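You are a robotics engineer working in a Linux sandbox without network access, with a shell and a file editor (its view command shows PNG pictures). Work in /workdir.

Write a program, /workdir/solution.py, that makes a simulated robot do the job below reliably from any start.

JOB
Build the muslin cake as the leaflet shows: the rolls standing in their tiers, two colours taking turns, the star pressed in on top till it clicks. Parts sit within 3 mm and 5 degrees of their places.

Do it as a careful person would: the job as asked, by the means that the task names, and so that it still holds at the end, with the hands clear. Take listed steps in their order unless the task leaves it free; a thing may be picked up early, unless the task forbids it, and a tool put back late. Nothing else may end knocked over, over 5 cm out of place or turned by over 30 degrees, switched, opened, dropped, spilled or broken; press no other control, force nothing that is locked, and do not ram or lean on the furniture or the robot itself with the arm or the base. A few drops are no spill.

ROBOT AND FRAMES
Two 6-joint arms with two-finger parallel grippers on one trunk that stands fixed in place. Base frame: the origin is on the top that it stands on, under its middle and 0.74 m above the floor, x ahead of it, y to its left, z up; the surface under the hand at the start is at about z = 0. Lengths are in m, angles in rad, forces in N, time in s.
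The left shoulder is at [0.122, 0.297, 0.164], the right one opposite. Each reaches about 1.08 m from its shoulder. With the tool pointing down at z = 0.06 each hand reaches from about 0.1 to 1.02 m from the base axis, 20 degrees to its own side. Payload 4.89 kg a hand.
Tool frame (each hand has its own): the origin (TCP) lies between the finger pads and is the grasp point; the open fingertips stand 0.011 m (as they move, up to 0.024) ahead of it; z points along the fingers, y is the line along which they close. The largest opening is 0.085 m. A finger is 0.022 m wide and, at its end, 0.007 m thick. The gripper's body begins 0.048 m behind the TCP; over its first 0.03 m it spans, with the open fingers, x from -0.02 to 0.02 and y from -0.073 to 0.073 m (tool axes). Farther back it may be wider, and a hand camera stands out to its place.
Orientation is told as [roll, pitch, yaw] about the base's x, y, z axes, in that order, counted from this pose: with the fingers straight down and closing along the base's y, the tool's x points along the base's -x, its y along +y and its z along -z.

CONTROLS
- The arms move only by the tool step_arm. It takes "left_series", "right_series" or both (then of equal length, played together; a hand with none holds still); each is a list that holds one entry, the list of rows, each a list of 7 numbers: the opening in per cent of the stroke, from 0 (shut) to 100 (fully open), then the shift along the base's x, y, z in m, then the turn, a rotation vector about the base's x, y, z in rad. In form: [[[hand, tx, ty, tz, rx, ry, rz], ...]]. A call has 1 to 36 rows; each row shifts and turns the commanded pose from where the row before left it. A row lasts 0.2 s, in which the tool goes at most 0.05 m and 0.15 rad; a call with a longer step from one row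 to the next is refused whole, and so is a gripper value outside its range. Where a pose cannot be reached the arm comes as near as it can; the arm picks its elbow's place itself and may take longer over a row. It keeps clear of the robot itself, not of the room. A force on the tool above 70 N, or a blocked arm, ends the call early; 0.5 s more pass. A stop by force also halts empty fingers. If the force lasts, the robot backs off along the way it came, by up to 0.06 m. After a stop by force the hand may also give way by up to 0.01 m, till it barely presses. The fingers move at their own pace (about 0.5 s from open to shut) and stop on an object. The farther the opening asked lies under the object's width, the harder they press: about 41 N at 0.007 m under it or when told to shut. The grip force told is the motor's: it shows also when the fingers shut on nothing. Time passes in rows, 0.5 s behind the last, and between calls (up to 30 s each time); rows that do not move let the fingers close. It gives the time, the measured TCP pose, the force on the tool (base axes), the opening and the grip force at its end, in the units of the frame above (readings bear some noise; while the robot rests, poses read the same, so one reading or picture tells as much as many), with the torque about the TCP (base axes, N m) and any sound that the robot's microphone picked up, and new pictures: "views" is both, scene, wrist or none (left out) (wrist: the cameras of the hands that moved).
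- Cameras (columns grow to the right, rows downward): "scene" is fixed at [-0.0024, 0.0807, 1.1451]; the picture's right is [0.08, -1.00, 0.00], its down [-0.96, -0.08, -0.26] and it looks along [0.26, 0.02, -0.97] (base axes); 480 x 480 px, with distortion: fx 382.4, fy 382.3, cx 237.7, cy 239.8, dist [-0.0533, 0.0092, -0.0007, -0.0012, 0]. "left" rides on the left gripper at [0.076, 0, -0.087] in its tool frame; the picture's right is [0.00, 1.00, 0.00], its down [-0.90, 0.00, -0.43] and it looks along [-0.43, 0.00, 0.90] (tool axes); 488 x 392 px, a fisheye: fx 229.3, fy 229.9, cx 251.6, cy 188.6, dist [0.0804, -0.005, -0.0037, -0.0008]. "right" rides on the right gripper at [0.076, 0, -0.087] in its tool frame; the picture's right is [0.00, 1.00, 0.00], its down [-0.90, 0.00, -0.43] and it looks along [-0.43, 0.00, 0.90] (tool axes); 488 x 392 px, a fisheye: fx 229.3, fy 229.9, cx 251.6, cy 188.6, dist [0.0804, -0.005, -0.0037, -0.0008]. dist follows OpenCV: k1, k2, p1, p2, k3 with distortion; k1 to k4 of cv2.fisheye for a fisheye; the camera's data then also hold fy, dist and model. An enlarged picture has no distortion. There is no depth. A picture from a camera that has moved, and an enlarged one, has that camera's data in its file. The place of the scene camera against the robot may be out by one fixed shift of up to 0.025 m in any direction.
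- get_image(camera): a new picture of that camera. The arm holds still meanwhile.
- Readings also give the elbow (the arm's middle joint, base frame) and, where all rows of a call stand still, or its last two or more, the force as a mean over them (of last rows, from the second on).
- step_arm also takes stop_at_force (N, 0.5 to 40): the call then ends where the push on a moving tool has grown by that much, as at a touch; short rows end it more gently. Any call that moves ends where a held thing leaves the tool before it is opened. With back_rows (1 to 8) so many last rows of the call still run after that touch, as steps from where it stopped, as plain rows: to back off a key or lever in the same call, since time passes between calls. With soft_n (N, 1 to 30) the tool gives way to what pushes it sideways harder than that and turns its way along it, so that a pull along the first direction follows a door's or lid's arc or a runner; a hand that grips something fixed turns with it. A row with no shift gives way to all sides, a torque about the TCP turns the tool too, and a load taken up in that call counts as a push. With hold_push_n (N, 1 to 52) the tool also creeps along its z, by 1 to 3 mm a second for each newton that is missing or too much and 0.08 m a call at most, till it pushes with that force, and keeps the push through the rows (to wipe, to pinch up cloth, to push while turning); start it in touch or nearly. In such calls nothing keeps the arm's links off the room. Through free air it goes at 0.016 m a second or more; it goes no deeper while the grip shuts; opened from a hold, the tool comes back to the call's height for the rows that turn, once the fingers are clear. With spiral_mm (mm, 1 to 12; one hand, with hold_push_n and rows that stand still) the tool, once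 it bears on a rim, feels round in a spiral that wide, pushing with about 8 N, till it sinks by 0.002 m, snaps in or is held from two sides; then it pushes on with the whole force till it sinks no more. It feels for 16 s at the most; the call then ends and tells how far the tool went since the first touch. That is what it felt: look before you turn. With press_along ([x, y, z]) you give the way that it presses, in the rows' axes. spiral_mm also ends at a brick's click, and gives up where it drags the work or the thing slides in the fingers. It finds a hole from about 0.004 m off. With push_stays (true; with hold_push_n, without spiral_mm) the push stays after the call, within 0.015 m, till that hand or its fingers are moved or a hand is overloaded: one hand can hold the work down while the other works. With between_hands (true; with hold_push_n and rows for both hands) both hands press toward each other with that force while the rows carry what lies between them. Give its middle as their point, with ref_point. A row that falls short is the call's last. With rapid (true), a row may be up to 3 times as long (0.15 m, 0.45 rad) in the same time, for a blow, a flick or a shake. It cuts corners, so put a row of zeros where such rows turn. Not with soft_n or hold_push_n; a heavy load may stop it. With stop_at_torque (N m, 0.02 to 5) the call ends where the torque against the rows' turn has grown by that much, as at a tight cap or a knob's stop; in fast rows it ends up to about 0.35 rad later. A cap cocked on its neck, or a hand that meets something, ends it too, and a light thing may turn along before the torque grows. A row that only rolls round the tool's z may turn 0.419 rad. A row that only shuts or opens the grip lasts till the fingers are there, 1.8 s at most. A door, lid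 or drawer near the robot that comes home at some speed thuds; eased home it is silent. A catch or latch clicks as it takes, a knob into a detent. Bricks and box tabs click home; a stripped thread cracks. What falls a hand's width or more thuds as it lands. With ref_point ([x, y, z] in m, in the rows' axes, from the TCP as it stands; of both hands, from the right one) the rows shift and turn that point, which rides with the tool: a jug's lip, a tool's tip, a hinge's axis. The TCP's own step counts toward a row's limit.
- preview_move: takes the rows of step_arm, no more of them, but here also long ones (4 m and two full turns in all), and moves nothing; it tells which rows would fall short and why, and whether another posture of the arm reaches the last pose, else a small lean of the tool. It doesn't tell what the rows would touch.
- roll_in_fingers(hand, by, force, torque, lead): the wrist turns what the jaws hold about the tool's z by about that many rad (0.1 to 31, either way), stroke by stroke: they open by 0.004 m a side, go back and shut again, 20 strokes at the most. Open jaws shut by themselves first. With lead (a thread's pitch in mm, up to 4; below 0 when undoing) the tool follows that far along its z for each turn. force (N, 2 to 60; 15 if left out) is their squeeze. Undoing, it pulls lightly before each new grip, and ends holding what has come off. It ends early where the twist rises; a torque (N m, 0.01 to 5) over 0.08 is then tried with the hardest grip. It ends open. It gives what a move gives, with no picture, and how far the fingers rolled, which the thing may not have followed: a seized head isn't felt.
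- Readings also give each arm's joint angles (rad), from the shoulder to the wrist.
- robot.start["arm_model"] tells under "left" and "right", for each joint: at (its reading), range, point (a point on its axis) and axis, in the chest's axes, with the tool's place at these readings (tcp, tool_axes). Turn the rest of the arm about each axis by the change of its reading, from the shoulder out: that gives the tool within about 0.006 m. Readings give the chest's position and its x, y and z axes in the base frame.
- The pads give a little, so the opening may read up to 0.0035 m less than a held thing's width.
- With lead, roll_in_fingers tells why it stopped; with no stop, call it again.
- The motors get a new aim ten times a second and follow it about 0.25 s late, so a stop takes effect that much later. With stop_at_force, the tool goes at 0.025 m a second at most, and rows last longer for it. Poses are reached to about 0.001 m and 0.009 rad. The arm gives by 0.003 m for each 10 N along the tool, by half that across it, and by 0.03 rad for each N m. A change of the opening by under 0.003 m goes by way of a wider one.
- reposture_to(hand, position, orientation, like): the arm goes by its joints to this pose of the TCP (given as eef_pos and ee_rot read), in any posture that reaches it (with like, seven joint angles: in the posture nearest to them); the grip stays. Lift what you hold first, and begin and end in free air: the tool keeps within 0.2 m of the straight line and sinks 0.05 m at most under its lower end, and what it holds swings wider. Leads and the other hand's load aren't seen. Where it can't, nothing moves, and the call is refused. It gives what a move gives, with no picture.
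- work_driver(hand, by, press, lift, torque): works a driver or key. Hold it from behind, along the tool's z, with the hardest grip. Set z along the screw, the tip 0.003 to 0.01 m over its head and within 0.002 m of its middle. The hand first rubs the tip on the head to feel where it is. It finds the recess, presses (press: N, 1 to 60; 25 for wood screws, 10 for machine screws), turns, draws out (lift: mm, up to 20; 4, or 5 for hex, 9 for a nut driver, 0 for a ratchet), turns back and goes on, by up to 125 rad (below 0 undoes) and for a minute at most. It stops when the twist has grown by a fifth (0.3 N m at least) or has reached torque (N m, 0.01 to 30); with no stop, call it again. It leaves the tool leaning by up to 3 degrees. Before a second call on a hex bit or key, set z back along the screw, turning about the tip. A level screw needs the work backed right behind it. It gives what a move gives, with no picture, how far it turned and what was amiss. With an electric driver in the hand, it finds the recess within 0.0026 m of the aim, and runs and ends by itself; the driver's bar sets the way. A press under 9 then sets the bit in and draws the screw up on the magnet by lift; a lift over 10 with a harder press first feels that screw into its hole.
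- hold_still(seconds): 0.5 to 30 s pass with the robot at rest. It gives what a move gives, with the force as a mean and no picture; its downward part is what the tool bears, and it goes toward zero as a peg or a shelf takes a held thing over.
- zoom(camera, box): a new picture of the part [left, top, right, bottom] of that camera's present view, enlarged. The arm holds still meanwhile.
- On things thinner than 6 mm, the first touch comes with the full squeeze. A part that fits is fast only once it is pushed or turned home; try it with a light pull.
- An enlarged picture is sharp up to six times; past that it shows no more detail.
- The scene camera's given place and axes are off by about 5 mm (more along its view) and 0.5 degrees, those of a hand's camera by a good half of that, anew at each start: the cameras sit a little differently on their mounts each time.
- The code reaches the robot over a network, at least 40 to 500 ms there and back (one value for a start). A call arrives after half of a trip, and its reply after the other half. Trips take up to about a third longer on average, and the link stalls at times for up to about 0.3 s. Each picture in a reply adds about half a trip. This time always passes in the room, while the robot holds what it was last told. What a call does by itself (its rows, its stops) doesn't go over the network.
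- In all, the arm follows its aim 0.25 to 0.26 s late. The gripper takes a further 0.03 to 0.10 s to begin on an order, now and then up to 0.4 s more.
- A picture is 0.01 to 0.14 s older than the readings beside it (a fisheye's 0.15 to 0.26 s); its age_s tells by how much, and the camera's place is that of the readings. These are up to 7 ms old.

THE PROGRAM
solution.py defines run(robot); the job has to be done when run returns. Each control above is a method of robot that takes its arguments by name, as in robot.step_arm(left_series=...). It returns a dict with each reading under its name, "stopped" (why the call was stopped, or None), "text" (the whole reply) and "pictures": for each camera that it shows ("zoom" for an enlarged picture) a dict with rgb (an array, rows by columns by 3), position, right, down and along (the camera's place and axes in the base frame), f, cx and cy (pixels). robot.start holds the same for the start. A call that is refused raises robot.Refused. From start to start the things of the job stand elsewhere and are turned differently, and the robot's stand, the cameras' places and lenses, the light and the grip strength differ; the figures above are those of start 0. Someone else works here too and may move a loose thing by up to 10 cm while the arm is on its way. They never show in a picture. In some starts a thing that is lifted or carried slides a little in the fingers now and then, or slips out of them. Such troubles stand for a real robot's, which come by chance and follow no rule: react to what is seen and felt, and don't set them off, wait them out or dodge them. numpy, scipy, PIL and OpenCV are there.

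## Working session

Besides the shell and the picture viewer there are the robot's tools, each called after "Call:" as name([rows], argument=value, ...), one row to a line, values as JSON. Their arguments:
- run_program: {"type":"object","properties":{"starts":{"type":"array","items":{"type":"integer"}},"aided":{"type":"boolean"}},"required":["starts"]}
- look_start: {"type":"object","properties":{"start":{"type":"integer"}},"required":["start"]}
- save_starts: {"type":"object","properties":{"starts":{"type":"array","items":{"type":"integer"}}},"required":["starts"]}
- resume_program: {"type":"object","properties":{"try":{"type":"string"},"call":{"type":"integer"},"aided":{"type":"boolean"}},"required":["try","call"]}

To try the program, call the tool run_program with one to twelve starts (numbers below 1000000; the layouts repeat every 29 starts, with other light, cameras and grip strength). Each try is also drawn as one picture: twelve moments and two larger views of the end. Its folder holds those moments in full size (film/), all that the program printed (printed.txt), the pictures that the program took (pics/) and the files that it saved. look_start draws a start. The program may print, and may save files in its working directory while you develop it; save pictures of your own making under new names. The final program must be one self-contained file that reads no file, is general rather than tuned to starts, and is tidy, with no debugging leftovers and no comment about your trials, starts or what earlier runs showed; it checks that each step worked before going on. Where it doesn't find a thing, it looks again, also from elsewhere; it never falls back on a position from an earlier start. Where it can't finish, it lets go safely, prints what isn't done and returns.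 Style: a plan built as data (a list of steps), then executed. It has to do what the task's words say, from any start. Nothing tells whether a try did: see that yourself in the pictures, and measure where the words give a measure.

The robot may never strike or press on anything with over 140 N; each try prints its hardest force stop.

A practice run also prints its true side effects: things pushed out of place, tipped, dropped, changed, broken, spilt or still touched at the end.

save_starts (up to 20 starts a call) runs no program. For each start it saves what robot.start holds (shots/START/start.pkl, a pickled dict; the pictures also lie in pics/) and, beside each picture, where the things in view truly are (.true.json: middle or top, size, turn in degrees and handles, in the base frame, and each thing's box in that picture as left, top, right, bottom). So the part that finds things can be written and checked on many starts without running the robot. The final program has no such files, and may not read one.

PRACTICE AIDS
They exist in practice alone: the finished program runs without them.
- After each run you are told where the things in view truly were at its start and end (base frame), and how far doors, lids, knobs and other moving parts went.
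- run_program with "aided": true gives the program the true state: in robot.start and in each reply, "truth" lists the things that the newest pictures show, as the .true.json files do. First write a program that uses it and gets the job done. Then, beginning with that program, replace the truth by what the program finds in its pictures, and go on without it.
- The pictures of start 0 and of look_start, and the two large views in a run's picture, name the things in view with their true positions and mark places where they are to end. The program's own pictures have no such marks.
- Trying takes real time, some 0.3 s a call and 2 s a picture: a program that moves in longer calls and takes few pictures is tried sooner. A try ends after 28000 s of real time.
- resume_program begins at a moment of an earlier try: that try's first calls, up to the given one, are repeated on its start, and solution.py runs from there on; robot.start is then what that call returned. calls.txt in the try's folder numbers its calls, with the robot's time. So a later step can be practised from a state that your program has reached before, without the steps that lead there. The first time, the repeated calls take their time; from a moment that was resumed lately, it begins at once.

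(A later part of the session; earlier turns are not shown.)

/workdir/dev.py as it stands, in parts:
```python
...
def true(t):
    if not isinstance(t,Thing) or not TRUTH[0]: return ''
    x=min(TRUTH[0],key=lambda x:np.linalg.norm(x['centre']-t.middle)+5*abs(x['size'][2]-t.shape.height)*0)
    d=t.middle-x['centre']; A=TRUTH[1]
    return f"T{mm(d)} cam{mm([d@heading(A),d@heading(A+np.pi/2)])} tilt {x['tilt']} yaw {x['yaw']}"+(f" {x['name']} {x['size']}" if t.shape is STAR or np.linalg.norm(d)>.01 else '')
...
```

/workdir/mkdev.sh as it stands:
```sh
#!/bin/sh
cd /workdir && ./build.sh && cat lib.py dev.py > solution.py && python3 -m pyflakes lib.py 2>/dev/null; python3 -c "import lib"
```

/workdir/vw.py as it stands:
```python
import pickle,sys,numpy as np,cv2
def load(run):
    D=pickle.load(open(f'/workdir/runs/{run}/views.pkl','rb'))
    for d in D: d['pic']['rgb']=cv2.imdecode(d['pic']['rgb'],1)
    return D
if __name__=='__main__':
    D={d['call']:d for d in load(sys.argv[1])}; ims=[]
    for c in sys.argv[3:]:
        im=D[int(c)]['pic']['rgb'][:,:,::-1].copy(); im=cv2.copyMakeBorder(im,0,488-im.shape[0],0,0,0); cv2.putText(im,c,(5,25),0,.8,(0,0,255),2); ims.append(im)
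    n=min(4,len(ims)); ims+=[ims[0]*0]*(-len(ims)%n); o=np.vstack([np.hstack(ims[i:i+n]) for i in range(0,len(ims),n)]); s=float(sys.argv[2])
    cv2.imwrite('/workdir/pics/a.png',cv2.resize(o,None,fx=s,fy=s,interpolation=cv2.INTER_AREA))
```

```bash
cd /workdir; sed -n 311,620p src/80_builder.py
```

```text
    def set_down(self, arm):
        """Puts the part in the hand on a free spot, if possible one from which it is easy to take."""
        room, clearance = self.room, Clearance(self.room, arm)
        opening = arm.opening + SQUEEZE + LET_GO
        spots, misses = room.free_spots(arm, arm.held), Counter()
        for choosy, spot in [(True, spot) for spot in spots[:40]] + [(False, spot) for spot in spots]:
            poses = [resting_pose(arm.load, spot, yaw) for yaw in arm.pose.yaw + np.arange(12) * np.pi / 6]
            poses = [pose for pose in poses if misses[choosy] < 12 and clearance(pose, opening, 0.008) > 0.001]
            for pose in sorted(poses, key=lambda pose: abs(wrap(pose.yaw - arm.pose.yaw)))[:4]:
                left = arm.load.held_in(pose.p, pose.axes)
                if clearance(self.hover(left, pose), opening) < 0.004 or (choosy and not self.handy(left)):
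                    continue
                if room.try_travel(arm, pose.shifted(0.03 * UP), GIVES[:1] if choosy else GIVES):
                    arm.feel(pose.shifted(-0.02 * UP))
                    self.release(arm)
                    room.loose.append(left)
                    return
                misses[choosy] += 1
        raise Setback(f"there is no free spot for the {arm.load}")

    # ---- the cake

    def shift_cake(self, found):
        shift = found.foot - self.tray.foot
        for part in self.room.cake:
            part.foot = part.foot + shift

    def sight_cake(self, arm):
        """Measures the uppermost tray anew and shifts the whole cake with it."""
        tray = self.tray
        view = self.room.zoom(arm, tray.along(tray.shape.post_top), tray.shape.rim_out + 0.008, tray)
        found = fit_tray(view, tray, 0.008)
        if not found:
            raise Setback("the cake is not where it was", tray.foot)
        self.shift_cake(found)

    def find_cake(self):
        """Looks for the uppermost tray in a wide circle round where it was."""
        tray = self.tray
        for arm in self.lookout.visit(tray.top, 0.33, 3, leans=(0.1, 0.3)):
            view = View(self.room.zoom(arm, tray.top, 0.12 + tray.shape.rim_out).picture, arm.mount, arm.tint)
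            shifts = itertools.product(*[np.linspace(-0.09, 0.09, 7)] * 2, [0])
            fits = (fit_tray(view, tray.moved(shift), 0.016) for shift in sorted(shifts, key=np.linalg.norm))
            found = next((fit for fit in fits if fit and fit.score > 0.6), None)
            if found:
                self.shift_cake(found)
                return

    def fetch(self, step):
        """Gets the step's part into a hand that can put it in its seat."""
        for _ in range(RELAYS):
            if not self.holding:
                self.take(*self.choose(step))
            if self.move.seat:
                return
            self.set_down(self.move.arm)
        raise Setback(f"no {step.colour} {step.shape.name} can be brought to the cake")

    def bring(self, step):
        """Holds the step's part over its place in the cake. Gives the arm and the part's seat."""
        self.fetch(step)
        arm, number = self.move.arm, [seat.yaw for seat in self.seats(step)].index(self.move.seat.yaw)
        self.room.travel(arm, self.approach(arm.load, self.seats(step)[number])[0])
        self.sight_cake(arm)
        self.check_grip(arm)
        seat = self.seats(step)[number]
        if not arm.go(self.approach(arm.load, seat)[1], 0.02):
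            raise Setback(f"the {arm.load} cannot be brought over its place")
        return arm, seat

    def check_grip(self, arm):
        """Measures how the part sits in the fingers; it may have slid down in them."""
        held, shape = arm.held, arm.load.shape
        if isinstance(shape, Roll):
            view = self.room.zoom(arm, held.along(shape.height - 0.005), shape.radius + 0.012, arm.load)
            found = fit_shifted_roll(view, held, SLIDES)
        elif isinstance(shape, Tray):
            view = self.room.zoom(arm, held.along(shape.rim_top - 0.005), shape.rim_out + 0.01, arm.load)
            fits = [fit_tray(view, held.moved(slide * held.axis), 0.004, freedoms=3, post=0.0) for slide in SLIDES]
            found = max(filter(None, fits), key=lambda fit: fit.score, default=None)
        else:
            view = View(self.room.zoom(arm, held.along(0.035), 0.05).picture, arm.mount, arm.tint)
            found = fit_shifted_star(view, held, arm.axes)
        if not found:
            raise Setback(f"the {held} has shifted in the fingers")
        arm.load = found.seen_from(arm.p, arm.axes)

    @staticmethod
    def lowerings(arm, seat, edge, goal, shifts, tolerance):
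        """Lowers the part in the hand past an edge towards a goal, both told as heights over its seat, and gives
        the height reached. Each further time it is lifted first and tried a little to the side."""
        final = upright_pose(arm.load, seat.foot, seat.yaw)

        def height():
            return arm.held.foot[2] - seat.foot[2]

        for number, shift in enumerate(shifts):
            above = final.shifted(shift + (max(edge, height() * (number > 0)) + 0.003) * UP)
            if above.p[2] > arm.p[2] + 0.002:
                arm.go(arm.pose.at_height(above.p[2]), 0.005)
            if arm.feel(above):
                arm.settle(above, arm.load.foot, tolerance)
            before = np.inf
            while goal + 0.003 < height() < min(before, edge) - 0.002 or before == np.inf:
                before = height()
                arm.slide((goal - before) * UP, 5)
            yield height()

    def lower(self, arm, seat, edge, goal, shifts, tolerance, enough):
        if not any(height < enough for height in self.lowerings(arm, seat, edge, goal, shifts, tolerance)):
            raise Setback(f"the {arm.load} did not go down into its place")

    def shift_roll(self, arm, pose, load, by):
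        """Takes hold again of the roll that the hand let go in this pose, and sets it a little aside."""
        if not arm.feel(pose):
            raise Setback(f"the fingers did not get down to the {load}", pose.p)
        arm.settle(pose, load.foot, 0.0005)
        arm.set_opening(grip_width(load) - SQUEEZE)
        arm.load = load
        arm.follow([arm.pose.shifted(by + 0.001 * UP)])
        arm.settle(pose.shifted(by), load.foot, 0.0004)
        self.release(arm)

    def leave(self, arm, step, play=np.zeros(3)):
        """Lets go of the step's part, and counts it to the cake if it shows in its place.
        If it is a little off in the direction in which it has play, it is set right first."""
        part, pose, load = self.goal(step), arm.pose, arm.load
        self.release(arm)
        found = self.measure(arm, part, 0.006)
        miss = (part.foot - found.foot) @ play if found else 0.0
        if abs(miss) > NEAT:
            self.shift_roll(arm, pose, load, miss * play)
            found = self.measure(arm, part, 0.006)
        if not found or apart(found.foot, part.foot) > IN_PLACE:
            raise Setback(f"the {part} does not show in its place", part.foot)
        self.room.cake.append(part)

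    # ---- the steps

    def check_feet(self, step):
        self.lookout.check_feet()

    def find_parts(self, step):
        room = self.room
        self.lookout.survey()
        if len(room.loose) < sum(count for *_, count in KIT):
            self.lookout.survey()
        room.cake = [thing for thing in room.loose if thing.shape is BOARD]
        room.loose = [thing for thing in room.loose if thing.shape is not BOARD]
        if not room.cake:
            raise Setback("the board is not in sight")

    def shortfall(self, phase):
        """By how much the arms lack room, over all steps together, if the rings begin at this bearing."""
        room, lack, self.phase = self.room, 0.0, phase
        for step in filter(lambda each: each.shape, self.plan):
            lack += max(GOOD_SLACK - max(self.room_for(arm, step, 2) for arm in room.arms), 0.0)
            room.cake.append(self.goal(step))
        del room.cake[1:]
        return lack

    def turn_pattern(self, step):
        """Chooses where round the board the rings begin, so that an arm has room for every part."""
        self.clear_hands()
        lacks = {}
        for phase in np.radians([180, 200, 160, 220, 260, 280, 320, 340, 20, 40, 80, 100]):
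            lacks[phase] = self.shortfall(phase - 0.06) + self.shortfall(phase + 0.06)
            if not lacks[phase]:
                break
        self.phase = min(lacks, key=lacks.get)

    def gather(self, step):
        """Where the cake will stand in the way of a shoulder, moves the parts that it would cut off."""
        room = self.room
        if all(np.allclose(room.grown_span(arm), room.span(arm), atol=0.1) for arm in room.arms):
            return
        self.workers = list(filter(self.tops_cake, room.arms))
        for arm in self.holding:
            self.set_down(arm)
        for thing in sorted(room.loose, key=lambda thing: -apart(thing.foot, self.tray.foot)):
            moves = () if thing.upright and self.handy(thing) else self.moves(self.relay_moves, [thing], step)
            move = next((move for _, move in moves if self.workable(thing, move)), None)
            if move:
                self.take(thing, move)
                self.set_down(move.arm)

    def stand_roll(self, step):
        arm, seat = self.bring(step)
        tray, last = step.tier.tray, step.index == step.tier.count - 1
        angle, _ = self.slot(step.tier, step.index)
        out, onward = heading(angle), heading(angle + np.pi / 2)
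        tops, rim = (self.tray.along(z)[2] - seat.foot[2] for z in (tray.post_top + 0.003, tray.rim_top))
        aside = 0.0015 * onward * (step.index > 0 and not last)
        shifts = [aside + (a * out + b * onward) / 1000 for a, b in PAST_POST]
        self.lower(arm, seat, tops, rim + 0.005, shifts, 0.001, rim + 0.01)
        shifts = [a * out / 1000 for a in PAST_RIM]
        self.lower(arm, seat, rim, -0.002 * (not last), shifts, 0.0006, max(rim - 0.008, 0.003))
        self.leave(arm, step, onward * (not last))

    def stack_tier(self, step):
        arm, seat = self.bring(step)
        below = self.tray.shape
        self.lower(arm, seat, below.height - below.post_top, -0.002, search_pattern(0.0015), 0.0005, 0.004)
        self.leave(arm, step)

    def press_star(self, step):
        arm, seat = self.bring(step)
        arm.heard = ""
        heights = self.lowerings(arm, seat, STAR.peg, -0.005, search_pattern(0.001), 0.0005)
        if not any(self.clicked or height < STAR.peg / 3 for height in heights):
            raise Setback("the star did not go into the post")
        if not self.clicked:
            arm.slide(-0.008 * UP, 15)
        if not self.clicked:
            self.release(arm)
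            raise Setback("the star has not clicked yet", seat.foot)
        self.leave(arm, step)

    def clear_hands(self, step=None):
        for arm in self.room.arms:
            self.room.park(arm)

    # ---- setbacks

    def press_home(self, part):
        """Presses on a roll or the star with the fingertips; tells whether it is right down in its place."""
        arm, star = self.move.arm, part.shape is STAR
        arm.opening = 0.0 if star else 0.008
        touch = Pose(part.top + fingertip(arm.opening) * UP, self.move.seat.yaw)
        self.room.make_way(arm, self.move.parking)
        self.room.travel(arm, touch.shifted(HOVER * UP))
        arm.slide(-(HOVER + (0.012 if star else 0.003)) * UP, 25 if star else 10)
        home = self.clicked if star else arm.p[2] < touch.p[2] + IN_PLACE
        arm.go(touch.shifted(HOVER * UP), 0.02)
        return home

    def inspect(self, step):
        """Looks from elsewhere whether a part that left the hand over the cake stands in its place after all."""
        room, part, done = self.room, self.goal(step), False
        room.cake.append(part)
        try:
            sights = (self.measure(arm, part, 0.02) for arm in self.lookout.visit(part.top, 0.22, 3))
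            found = next(filter(None, sights), None)
            if found and apart(found.foot, part.foot) < 1.5 * IN_PLACE:
                done = isinstance(step.shape, Tray) or (step.shape is STAR and self.clicked) or self.press_home(found)
            elif found:
                room.loose.append(replace(found, sure=True))
        finally:
            if not done:
                room.cake.remove(part)
        return done

    def recover(self, step, place, tries, counted):
        """Gets the hands free of whatever they met and finds out how things stand now.
        Tells whether the step turns out to be done."""
        room = self.room
        for arm in room.arms:
            if arm.p[2] < 0.3:
                if not arm.load:
                    arm.set_opening(max(arm.opening, arm.width + LET_GO))
                arm.feel(arm.pose.backed(0.06))
        if place is not None and step.shape and apart(place, self.tray.foot) < BOARD.radius + 0.02:
            if self.holding:
                self.find_cake()
            elif self.move and self.move.seat and self.inspect(step):
                return True
        if place is not None:
            self.lookout.look_round(place)
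        for arm in self.holding * (tries > 1):
            self.set_down(arm)
        parts = room.loose + [arm.load for arm in self.holding]
        unknown = step.shape and all(part.kind != (step.shape, step.colour) for part in parts)
        if room.cake and (unknown or len(parts) < counted or tries == TRIES - 2):
            self.lookout.survey()
        return False

    def attempt(self, step):
        """Does a step, with a few more tries if it meets setbacks. Tells whether it is done."""
        place, counted = None, len(self.room.loose)
        for tries in range(TRIES):
            try:
                if not (tries and self.recover(step, place, tries, counted)):
                    step.action(self, step)
                return True
            except self.troubles as trouble:
                print(f"{step.words}: {trouble}")
                place = getattr(trouble, "place", None)
        return False

    def let_go(self):
        """Sets down what is in the hands, if need be straight below, and takes them clear."""
        for arm in self.holding:
            with suppress(*self.troubles):
                self.set_down(arm)
        with suppress(*self.troubles):
            for arm in self.holding:
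                arm.feel(arm.pose.at_height(0.02))
                self.release(arm)
            self.clear_hands()
```

```bash
cd /workdir; ./mkdev.sh; cp -r src src_025; cat t_ring2.py; cat t_mend.py
```

```text
import vw,sys,re
from lib import *
# ring deviations (radial, tangential mm) measured in the view taken of the cake before the next tier / star
for run in sys.argv[1:]:
    D={d['call']:d for d in vw.load(run)}; L=open(f'runs/{run}/log.txt').read()
    m=re.search(r'^phase (\S+)',L,re.M); ph=float(m.group(1)) if m else 0
    for tier,nxt in zip(TIERS,('put the wide','put the narrow','press the star')):
        if '== '+nxt not in L: continue
        t=L[L.index('== '+nxt):]; t=t[:t.index('\n==')] if '\n==' in t else t
        m=re.findall(r'pic (\d+) \w+ zoom\n  fit_tray <%s .*?-> <[a-z ]+ (\[.*?\])'%tier.tray.name,t)
        if not m: continue
        d=D[int(m[-1][0])]; c=np.array(eval(m[-1][1]))/1e3; v=View(d['pic'],d['mount'],d['tint'],d['robot']); q=[];S=[]
        for i in range(tier.count):
            a=ph+i*2*np.pi/tier.count; r=Thing(tier.roll,'',c+tier.tray.floor*UP+tier.ring*heading(a),UP)
            p,s=find_spiral(v,tier.roll,r.along(tier.roll.height-GROOVE),UP,.006); q.append(complex(*(p-c)[:2])*np.exp(-1j*a)*1e3-tier.ring*1e3); S.append(s)
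        q=np.array(q); ok=np.array(S)>.5
        if ok.any(): print(run,tier.roll.name[-6:].ljust(6),'rad',np.round(np.where(ok,q.real,np.nan),1),'tan',np.round(np.where(ok,q.imag,np.nan),1),'dev %.1f'%abs(q-1j*q.imag[ok].mean())[ok].max())
import sys,re
from lib import *
vec=lambda s:np.array(eval(s))
for run in sys.argv[1:]:
    L=open(f'runs/{run}/log.txt').read(); o=[]
    for s in re.split(r'^== ',L,flags=re.M):
        if s.startswith('stand') and 'soft_n' in s:
            f=re.findall(r'fit_roll <[a-z ]+ (\[.*?\]).*?-> <[a-z ]+ (\[.*?\])',s[s.rindex('soft_n'):])
            if len(f)>1: o.append(s.split('(')[0][6:]+' '.join('%.1f'%np.linalg.norm(vec(a)-vec(b)) for a,b in f))
    n=[s.count('soft_n') for s in re.split(r'^== ',L,flags=re.M) if 'soft_n' in s]
    print(run,o,'slides',*n,'heard',set(re.findall(r"'heard': (.*?)\}",L)),re.findall(r'fit_mount.*?-> \((.*?\]), (\d\.\d\d)',L))
```

Call:
run_program(starts=[58,60,63,64,65,66])

```text
start 58: the program ran to its end; ended at 1978 s after 1061 calls; force stops 0; side effects: none; picture: runs/025_start58/film.png
truly, at the start (base frame, m): cake board middle [0.186, 0.093, 0.059], turned -16.0 degrees; rolled muslin middle [0.345, 0.318, 0.038], turned -23.0 degrees; rolled muslin middle [0.343, 0.42, 0.038], turned -41.0 degrees; rolled muslin middle [0.461, 0.068, 0.038], turned -128.0 degrees; rolled muslin middle [0.37, 0.553, 0.038], turned 33.0 degrees; rolled muslin middle [0.165, 0.381, 0.038], turned 91.0 degrees; rolled muslin middle [0.345, 0.165, 0.038], turned 171.0 degrees; wide cake tier middle [0.503, 0.311, 0.04], turned -86.0 degrees; rolled face cloth middle [0.141, -0.077, 0.029], turned -113.0 degrees; rolled face cloth middle [0.249, -0.127, 0.029], turned 33.0 degrees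; rolled face cloth middle [0.326, -0.187, 0.029], turned 165.0 degrees; rolled face cloth middle [0.169, -0.149, 0.029], turned 67.0 degrees; rolled face cloth middle [0.212, -0.326, 0.029], turned 123.0 degrees; rolled face cloth middle [0.351, 0.099, 0.029], turned -47.0 degrees; narrow cake tier middle [0.485, -0.043, 0.025], turned 51.0 degrees; rolled sock middle [0.351, -0.104, 0.022], turned -43.0 degrees
truly, at the end (base frame, m): cake board middle [0.186, 0.093, 0.059], turned -16.0 degrees; rolled muslin middle [0.208, 0.053, 0.062], turned -31.0 degrees; rolled muslin middle [0.231, 0.092, 0.062], turned -45.0 degrees; rolled muslin middle [0.14, 0.093, 0.062], turned -131.0 degrees; rolled muslin middle [0.164, 0.131, 0.062], turned 40.0 degrees; rolled muslin middle [0.208, 0.131, 0.062], turned 87.0 degrees; rolled muslin middle [0.163, 0.054, 0.062], turned 168.0 degrees; wide cake tier middle [0.186, 0.092, 0.141], turned -85.0 degrees; rolled face cloth middle [0.152, 0.092, 0.134], turned -117.0 degrees; rolled face cloth middle [0.22, 0.093, 0.134], turned 37.0 degrees; rolled face cloth middle [0.169, 0.121, 0.134], turned 64.0 degrees; rolled face cloth middle [0.203, 0.122, 0.134], turned 120.0 degrees; rolled face cloth middle [0.169, 0.062, 0.134], turned -50.0 degrees; narrow cake tier middle [0.186, 0.092, 0.189], turned 54.0 degrees; rolled sock middle [0.206, 0.078, 0.19], turned -37.0 degrees; rolled sock middle [0.206, 0.106, 0.19], turned 97.0 degrees
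stand muslin 3 (blue) in the board: the blue muslin is not where it was
stand muslin 5 (blue) in the board: the fingers did not get down to the blue muslin
stand muslin 5 (blue) in the board: the fingers did not get down to the blue muslin
stand muslin 5 (blue) in the board: the fingers did not get down to the blue muslin
stand muslin 5 (blue) in the board: the fingers did not get down to the blue muslin
stand muslin 5 (blue) in the board: no blue muslin is in sight and reach
stand sock 2 (pink) in the narrow tier: the pink sock slipped out of the fingers
The cake is built.

start 60: the program ran to its end; ended at 1206 s after 770 calls; force stops 0; side effects: none; picture: runs/025_start60/film.png
truly, at the start (base frame, m): cake board middle [0.32, -0.03, 0.059], turned -90.0 degrees; rolled muslin middle [0.293, 0.356, 0.038], turned -51.0 degrees; rolled muslin middle [0.076, 0.154, 0.038], turned -71.0 degrees; rolled muslin middle [0.34, 0.26, 0.038], turned -80.0 degrees; rolled muslin middle [0.221, 0.118, 0.038], turned -35.0 degrees; rolled muslin middle [0.256, 0.247, 0.038], turned -116.0 degrees; rolled muslin middle [0.479, -0.029, 0.038], turned 157.0 degrees; wide cake tier middle [0.443, 0.202, 0.04], turned -88.0 degrees; rolled face cloth middle [0.169, -0.048, 0.029], turned 15.0 degrees; rolled face cloth middle [0.25, -0.268, 0.029], turned 155.0 degrees; rolled face cloth middle [0.115, -0.183, 0.029], turned -43.0 degrees; rolled face cloth middle [0.31, -0.189, 0.029], turned -23.0 degrees; rolled face cloth middle [0.431, -0.242, 0.029], turned -57.0 degrees; rolled face cloth middle [0.379, -0.161, 0.029], turned -86.0 degrees; narrow cake tier middle [0.531, -0.354, 0.025], turned 4.0 degrees; rolled sock middle [0.313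, -0.349, 0.022], turned 12.0 degrees
truly, at the end (base frame, m): cake board middle [0.32, -0.031, 0.059], turned -90.0 degrees; rolled muslin middle [0.299, 0.008, 0.062], turned -56.0 degrees; rolled muslin middle [0.343, -0.072, 0.062], turned -83.0 degrees; rolled muslin middle [0.275, -0.032, 0.062], turned -119.0 degrees; rolled muslin middle [0.298, -0.071, 0.062], turned 154.0 degrees; wide cake tier middle [0.32, -0.031, 0.141], turned -86.0 degrees; rolled face cloth middle [0.286, -0.032, 0.134], turned 14.0 degrees; rolled face cloth middle [0.302, -0.002, 0.134], turned 154.0 degrees; rolled face cloth middle [0.337, -0.06, 0.134], turned -61.0 degrees; rolled face cloth middle [0.304, -0.061, 0.134], turned -86.0 degrees; narrow cake tier middle [0.32, -0.032, 0.189], turned 4.0 degrees; rolled sock middle [0.339, -0.045, 0.19], turned 18.0 degrees; rolled sock middle [0.313, -0.009, 0.19], turned 16.0 degrees; rolled sock middle [0.339, -0.017, 0.19], turned -128.0 degrees; rolled sock middle [0.312, -0.054, 0.19], turned 102.0 degrees; rolled sock middle [0.296, -0.031, 0.19], turned 54.0 degrees
press the star in: no gold star is in sight and reach
press the star in: no gold star is in sight and reach
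press the star in: no gold star is in sight and reach
press the star in: no gold star is in sight and reach
press the star in: no gold star is in sight and reach
press the star in: no gold star is in sight and reach
Not done: press the star in; take the hands clear

start 63: the program ran to its end; ended at 1345 s after 775 calls; force stops 0; side effects: none; picture: runs/025_start63/film.png
truly, at the start (base frame, m): cake board middle [0.174, -0.105, 0.059], turned 92.0 degrees; rolled muslin middle [0.503, -0.035, 0.038], turned -39.0 degrees; rolled muslin middle [0.287, 0.133, 0.038], turned 103.0 degrees; rolled muslin middle [0.237, 0.217, 0.038], turned 175.0 degrees; rolled muslin middle [0.297, 0.397, 0.038], turned 2.0 degrees; rolled muslin middle [0.217, 0.36, 0.038], turned 119.0 degrees; rolled muslin middle [0.236, 0.285, 0.038], turned 168.0 degrees; wide cake tier middle [0.475, 0.209, 0.04], turned -90.0 degrees; rolled face cloth middle [0.149, 0.041, 0.029], turned 114.0 degrees; rolled face cloth middle [0.354, -0.26, 0.029], turned -125.0 degrees; rolled face cloth middle [0.242, -0.31, 0.029], turned -48.0 degrees; rolled face cloth middle [0.389, -0.053, 0.029], turned 144.0 degrees; rolled face cloth middle [0.11, -0.276, 0.029], turned 108.0 degrees; rolled face cloth middle [0.405, -0.198, 0.029], turned -170.0 degrees; narrow cake tier middle [0.483, -0.237, 0.025], turned -92.0 degrees; rolled sock middle [0.306, -0.403, 0.022], turned 109.0 degrees
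truly, at the end (base frame, m): cake board middle [0.174, -0.105, 0.059], turned 92.0 degrees; rolled muslin middle [0.197, -0.144, 0.062], turned -42.0 degrees; rolled muslin middle [0.151, -0.144, 0.062], turned 100.0 degrees; rolled muslin middle [0.129, -0.106, 0.062], turned 157.0 degrees; rolled muslin middle [0.153, -0.066, 0.062], turned -1.0 degrees; rolled muslin middle [0.219, -0.105, 0.062], turned 135.0 degrees; wide cake tier middle [0.174, -0.105, 0.141], turned -89.0 degrees; rolled face cloth middle [0.139, -0.106, 0.134], turned 111.0 degrees; rolled face cloth middle [0.207, -0.106, 0.134], turned -128.0 degrees; rolled face cloth middle [0.192, -0.136, 0.134], turned -126.0 degrees; rolled face cloth middle [0.158, -0.136, 0.134], turned 142.0 degrees; rolled face cloth middle [0.191, -0.076, 0.134], turned 140.0 degrees; rolled face cloth middle [0.157, -0.076, 0.134], turned -169.0 degrees; narrow cake tier middle [0.174, -0.106, 0.189], turned -92.0 degrees; rolled sock middle [0.151, -0.106, 0.19], turned 106.0 degrees; rolled sock middle [0.167, -0.129, 0.19], turned -89.0 degrees
stand face cloth 5 (yellow) in the wide tier: the fingers did not close on the yellow face cloth
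The cake is built.

start 64: the program ran to its end; ended at 1051 s after 657 calls; force stops 0; side effects: none; picture: runs/025_start64/film.png
truly, at the start (base frame, m): cake board middle [0.326, 0.097, 0.059], turned -97.0 degrees; rolled muslin middle [0.511, 0.053, 0.038], turned 168.0 degrees; rolled muslin middle [0.471, 0.548, 0.038], turned -49.0 degrees; rolled muslin middle [0.51, 0.224, 0.038], turned -165.0 degrees; rolled muslin middle [0.145, 0.246, 0.038], turned -34.0 degrees; rolled muslin middle [0.269, 0.389, 0.038], turned -9.0 degrees; rolled muslin middle [0.593, 0.394, 0.038], turned 68.0 degrees; wide cake tier middle [0.346, 0.283, 0.04], turned -81.0 degrees; rolled face cloth middle [0.159, 0.076, 0.029], turned 18.0 degrees; rolled face cloth middle [0.496, -0.185, 0.029], turned -69.0 degrees; rolled face cloth middle [0.415, -0.156, 0.029], turned 9.0 degrees; rolled face cloth middle [0.104, -0.073, 0.029], turned 78.0 degrees; rolled face cloth middle [0.31, -0.083, 0.029], turned -88.0 degrees; rolled face cloth middle [0.348, -0.333, 0.029], turned -50.0 degrees; narrow cake tier middle [0.522, -0.336, 0.025], turned 51.0 degrees; rolled sock middle [0.43, -0.231, 0.022], turned 157.0 degrees
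truly, at the end (base frame, m): cake board middle [0.326, 0.097, 0.059], turned -97.0 degrees; rolled muslin middle [0.281, 0.097, 0.062], turned 165.0 degrees; rolled muslin middle [0.304, 0.136, 0.062], turned -49.0 degrees; rolled muslin middle [0.349, 0.059, 0.062], turned -168.0 degrees; rolled muslin middle [0.304, 0.059, 0.062], turned -97.0 degrees; rolled muslin middle [0.371, 0.098, 0.062], turned 65.0 degrees; wide cake tier middle [0.326, 0.097, 0.141], turned -81.0 degrees; rolled face cloth middle [0.292, 0.096, 0.134], turned 16.0 degrees; rolled face cloth middle [0.361, 0.097, 0.134], turned -72.0 degrees; rolled face cloth middle [0.343, 0.126, 0.134], turned 6.0 degrees; rolled face cloth middle [0.311, 0.067, 0.134], turned 75.0 degrees; rolled face cloth middle [0.344, 0.068, 0.134], turned -90.0 degrees; rolled face cloth middle [0.309, 0.126, 0.134], turned -111.0 degrees; narrow cake tier middle [0.327, 0.097, 0.189], turned 51.0 degrees; rolled sock middle [0.346, 0.11, 0.19], turned 160.0 degrees; rolled sock middle [0.32, 0.12, 0.19], turned 166.0 degrees
The cake is built.

start 65: the program ran to its end; ended at 1259 s after 762 calls; force stops 0; side effects: none; picture: runs/025_start65/film.png
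truly, at the start (base frame, m): cake board middle [0.266, 0.0, 0.059], turned 5.0 degrees; rolled muslin middle [0.347, 0.491, 0.038], turned -163.0 degrees; rolled muslin middle [0.102, 0.172, 0.038], turned 58.0 degrees; rolled muslin middle [0.125, 0.258, 0.038], turned -53.0 degrees; rolled muslin middle [0.205, 0.306, 0.038], turned -108.0 degrees; rolled muslin middle [0.329, 0.289, 0.038], turned -3.0 degrees; rolled muslin middle [0.416, 0.104, 0.038], turned -96.0 degrees; wide cake tier middle [0.482, 0.216, 0.04], turned -100.0 degrees; rolled face cloth middle [0.182, -0.379, 0.029], turned -93.0 degrees; rolled face cloth middle [0.21, -0.443, 0.029], turned 19.0 degrees; rolled face cloth middle [0.335, -0.154, 0.029], turned 83.0 degrees; rolled face cloth middle [0.495, 0.1, 0.029], turned 48.0 degrees; rolled face cloth middle [0.263, -0.208, 0.029], turned 113.0 degrees; rolled face cloth middle [0.369, -0.396, 0.029], turned -54.0 degrees; narrow cake tier middle [0.436, -0.149, 0.025], turned -79.0 degrees; rolled sock middle [0.138, -0.237, 0.022], turned 28.0 degrees
truly, at the end (base frame, m): cake board middle [0.266, 0.0, 0.059], turned 5.0 degrees; rolled muslin middle [0.311, -0.001, 0.062], turned 59.0 degrees; rolled muslin middle [0.221, -0.001, 0.062], turned -71.0 degrees; rolled muslin middle [0.244, 0.039, 0.062], turned -108.0 degrees; rolled muslin middle [0.288, -0.039, 0.062], turned 69.0 degrees; rolled muslin middle [0.244, -0.039, 0.062], turned -99.0 degrees; wide cake tier middle [0.266, 0.0, 0.141], turned -99.0 degrees; rolled face cloth middle [0.251, 0.03, 0.134], turned 18.0 degrees; rolled face cloth middle [0.233, 0.0, 0.134], turned 80.0 degrees; rolled face cloth middle [0.249, -0.03, 0.134], turned 52.0 degrees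; rolled face cloth middle [0.284, -0.029, 0.134], turned 110.0 degrees; rolled face cloth middle [0.3, 0.0, 0.134], turned -57.0 degrees; narrow cake tier middle [0.267, 0.0, 0.189], turned -79.0 degrees; rolled sock middle [0.259, -0.023, 0.19], turned 40.0 degrees; rolled sock middle [0.259, 0.023, 0.19], turned -34.0 degrees; rolled sock middle [0.286, 0.015, 0.19], turned -67.0 degrees
stand muslin 4 (white) in the board: the fingers did not close on the white muslin
stand sock 3 (pink) in the narrow tier: the pink sock slipped out of the fingers
The cake is built.

start 66: the program ran to its end; ended at 1159 s after 708 calls; force stops 0; side effects: none; picture: runs/025_start66/film.png
truly, at the start (base frame, m): cake board middle [0.252, 0.004, 0.059], turned -95.0 degrees; rolled muslin middle [0.233, 0.174, 0.038], turned -122.0 degrees; rolled muslin middle [0.233, 0.249, 0.038], turned 104.0 degrees; rolled muslin middle [0.394, 0.446, 0.038], turned -177.0 degrees; rolled muslin middle [0.214, 0.342, 0.038], turned -90.0 degrees; wide cake tier middle [0.402, 0.253, 0.04], turned -1.0 degrees; rolled face cloth middle [0.403, -0.069, 0.029], turned -28.0 degrees; rolled face cloth middle [0.327, -0.372, 0.029], turned 148.0 degrees; rolled face cloth middle [0.216, -0.412, 0.016], turned 107.0 degrees; rolled face cloth middle [0.26, -0.21, 0.029], turned -4.0 degrees; rolled face cloth middle [0.398, -0.28, 0.029], turned -167.0 degrees; rolled face cloth middle [0.377, -0.438, 0.029], turned 119.0 degrees; narrow cake tier middle [0.445, 0.084, 0.025], turned -90.0 degrees; rolled sock middle [0.471, -0.159, 0.022], turned -175.0 degrees; rolled sock middle [0.219, -0.14, 0.022], turned -46.0 degrees; rolled sock middle [0.256, -0.374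, 0.022], turned -37.0 degrees
truly, at the end (base frame, m): cake board middle [0.253, 0.004, 0.059], turned -95.0 degrees; rolled muslin middle [0.208, 0.004, 0.062], turned -125.0 degrees; rolled muslin middle [0.298, 0.004, 0.062], turned 100.0 degrees; rolled muslin middle [0.23, -0.035, 0.062], turned 175.0 degrees; wide cake tier middle [0.252, 0.004, 0.141], turned -1.0 degrees; rolled face cloth middle [0.218, 0.003, 0.134], turned -45.0 degrees; rolled face cloth middle [0.286, 0.004, 0.134], turned 146.0 degrees; rolled face cloth middle [0.269, 0.033, 0.134], turned 130.0 degrees; rolled face cloth middle [0.236, -0.026, 0.134], turned -7.0 degrees; rolled face cloth middle [0.27, -0.025, 0.134], turned -170.0 degrees; rolled face cloth middle [0.235, 0.033, 0.134], turned 119.0 degrees; narrow cake tier middle [0.252, 0.004, 0.189], turned -90.0 degrees; rolled sock middle [0.271, 0.018, 0.19], turned -156.0 degrees; rolled sock middle [0.228, 0.003, 0.19], turned -33.0 degrees; rolled sock middle [0.245, -0.018, 0.19], turned -27.0 degrees; rolled sock middle [0.244, 0.026, 0.19], turned 119.0 degrees
The cake is built.
```

```bash
cd /workdir; grep -n "star" runs/025_start60/log.txt | cut -c1-220 | head -60; python3 - <<'E'
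import json,glob
for f in glob.glob('shots/2/pics/*scene*.true.json')+glob.glob('shots/2/*.true.json'):
    d=json.load(open(f)); d=d if isinstance(d,list) else d['things']
    for t in d: print(t['name'],t.get('centre'))
E
```

```text
20:   <star [197.4, 400.1, 0.0] ax[0.0, 0.0] s0.49>
113:  fit_star <star [170.0, -47.5, 0.0] ax[0.0, 0.0] s0.71> -> None 1.7s 
118:  fit_star <star [115.0, -185.0, 0.0] ax[0.0, 0.0] s0.70> -> None 2.0s 
134:  fit_star <star [197.5, 400.0, 0.0] ax[0.0, 0.0] s0.60> -> None 1.9s 
147:  fit_star <star [144.0, 400.0, 10.1] ax[57.2, 0.0] s0.60> -> <star [128.6, 473.1, 10.9] ax[44.1, -36.4] s0.71> 1.5s 
148:  fit_star <star [183.1, 387.2, 10.1] ax[-14.2, 55.4] s0.71> -> <star [184.9, 388.0, 10.6] ax[-16.4, 54.8] s0.71> 1.4s 
169:   <star [184.9, 388.0, 10.6] ax[-16.4, 54.8] s0.71>
196:   <star [184.9, 388.0, 10.6] ax[-16.4, 54.8] s0.71>
220:   <star [184.9, 388.0, 10.6] ax[-16.4, 54.8] s0.71>
882:== press the star in clock 1101.7 1050.7 cpu 95 wall 916
883:!! SETBACK ('no gold star is in sight and reach',)
886:!! SETBACK ('no gold star is in sight and reach',)
887:!! SETBACK ('no gold star is in sight and reach',)
888:!! SETBACK ('no gold star is in sight and reach',)
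937:!! SETBACK ('no gold star is in sight and reach',)
938:!! SETBACK ('no gold star is in sight and reach',)
cake board [0.32, -0.03, 0.059]
rolled muslin [0.293, 0.356, 0.038]
rolled muslin [0.076, 0.154, 0.038]
rolled muslin [0.34, 0.26, 0.038]
rolled muslin [0.221, 0.118, 0.038]
rolled muslin [0.256, 0.247, 0.038]
rolled muslin [0.479, -0.029, 0.038]
wide cake tier [0.443, 0.202, 0.04]
rolled face cloth [0.169, -0.048, 0.029]
rolled face cloth [0.25, -0.268, 0.029]
rolled face cloth [0.115, -0.183, 0.029]
rolled face cloth [0.31, -0.189, 0.029]
rolled face cloth [0.431, -0.242, 0.029]
rolled face cloth [0.379, -0.161, 0.029]
narrow cake tier [0.531, -0.354, 0.025]
rolled sock [0.313, -0.349, 0.022]
```

View /workdir/runs/025_start60/film.png

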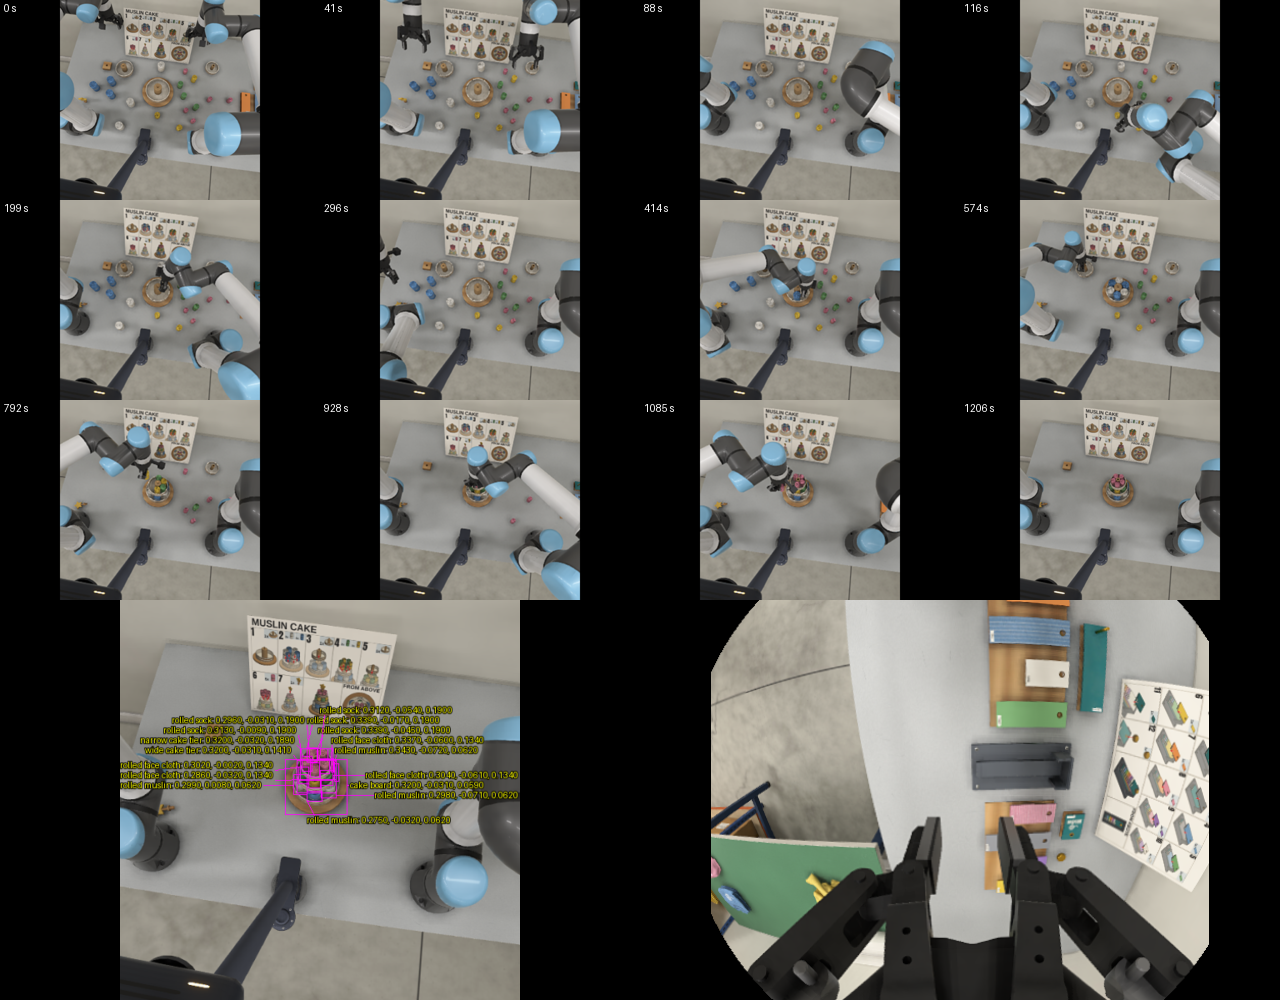

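```bash
cd /workdir; sed -n 126,150p runs/025_start60/log.txt | cut -c1-200; cat vw.py
```

```text
    pic 144 right zoom
  fit_roll <white muslin [222.5, 117.5, 0.0] ax[0.0, 0.0] s0.61> -> <white muslin [220.8, 118.2, 0.0] ax[0.0, 0.0] s0.86> 0.0s 
    mv 147 r 48 P([181.6, -843.6, 420.0],-1.60,0.00) err [1.5, -1.2, -2.0] [3, -2, 3] F [0.1, -0.7, -0.2] w 85.0    
    mv 149 l 25 P([218.3, 388.0, 253.3],5.76,0.10) err [-1.2, 0.0, 0.3] [4, -1, 7] F [0.2, 0.2, 0.4] w 85.0    
    pic 150 left zoom
    mv 152 l 39 P([237.3, 377.0, 249.5],2.62,-0.25) err [-2.9, -2.4, 69.2] [-2, 7, 6] F [0.2, 0.0, -0.2] w 85.0    
    mv 154 l 5 P([237.3, 377.0, 249.5],2.62,-0.25) err [0.4, 3.3, -0.7] [0, -4, -4] F [0.2, 0.1, 0.1] w 85.0    
    pic 155 left zoom
  fit_star <star [197.5, 400.0, 0.0] ax[0.0, 0.0] s0.60> -> None 1.9s 
    mv 157 l 48 P([49.6, 168.6, 218.3],2.62,0.10) err [71.9, 26.9, 30.1] [-9, 80, 1379] F [-0.2, -0.3, 1.2] w 85.0    
    mv 159 l 13 P([49.6, 168.6, 218.3],2.62,0.10) err [0.1, -3.2, 2.1] [5, -3, -3] F [0.3, -0.2, -0.5] w 85.0    
    pic 160 left zoom
  fit_roll <white muslin [77.5, 152.5, 0.0] ax[0.0, 0.0] s0.54> -> <white muslin [76.0, 152.9, 0.0] ax[0.0, 0.0] s0.90> 0.0s 
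    mv 162 l 44 P([461.4, -2.1, 218.3],2.09,0.10) err [-121.7, 52.7, -0.8] [1, 5, -824] F [-0.5, -0.2, -0.9] w 85.0    
    mv 164 l 8 P([461.4, -2.1, 218.3],2.09,0.10) err [0.2, -0.7, 1.3] [1, -3, -5] F [0.6, -0.6, 0.1] w 85.0    
    pic 165 left zoom
  fit_roll <white muslin [477.5, -30.0, 0.0] ax[0.0, 0.0] s0.52> -> <white muslin [479.0, -29.4, 0.0] ax[0.0, 0.0] s0.90> 0.0s 
    mv 167 l 15 P([220.5, 360.2, 202.5],2.09,-0.25) err [-1.0, -2.1, 0.2] [-4, -1, -1] F [0.4, 0.2, -0.1] w 85.0    
    pic 168 left zoom
    mv 170 l 13 P([237.3, 423.0, 202.5],3.67,-0.25) err [-0.3, -1.0, 1.2] [-1, -5, -3] F [-0.1, 0.0, -0.9] w 85.0    
    pic 171 left zoom
  fit_star <star [144.0, 400.0, 10.1] ax[57.2, 0.0] s0.60> -> <star [128.6, 473.1, 10.9] ax[44.1, -36.4] s0.71> 1.5s 
  fit_star <star [183.1, 387.2, 10.1] ax[-14.2, 55.4] s0.71> -> <star [184.9, 388.0, 10.6] ax[-16.4, 54.8] s0.71> 1.4s 
loose
   <wide tier [442.5, 202.5, 0.0] ax[0.0, 0.0] s1.36>
import pickle,sys,numpy as np,cv2
def load(run):
    D=pickle.load(open(f'/workdir/runs/{run}/views.pkl','rb'))
    for d in D: d['pic']['rgb']=cv2.imdecode(d['pic']['rgb'],1)
    return D
if __name__=='__main__':
    D={d['call']:d for d in load(sys.argv[1])}; ims=[]
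    for c in sys.argv[3:]:
        im=D[int(c)]['pic']['rgb'][:,:,::-1].copy(); im=cv2.copyMakeBorder(im,0,488-im.shape[0],0,0,0); cv2.putText(im,c,(5,25),0,.8,(0,0,255),2); ims.append(im)
    n=min(4,len(ims)); ims+=[ims[0]*0]*(-len(ims)%n); o=np.vstack([np.hstack(ims[i:i+n]) for i in range(0,len(ims),n)]); s=float(sys.argv[2])
    cv2.imwrite('/workdir/pics/a.png',cv2.resize(o,None,fx=s,fy=s,interpolation=cv2.INTER_AREA))
```

```bash
cd /workdir; python3 vw.py 025_start60 0.75 150 155 168 171
```

```text
(no output)
```

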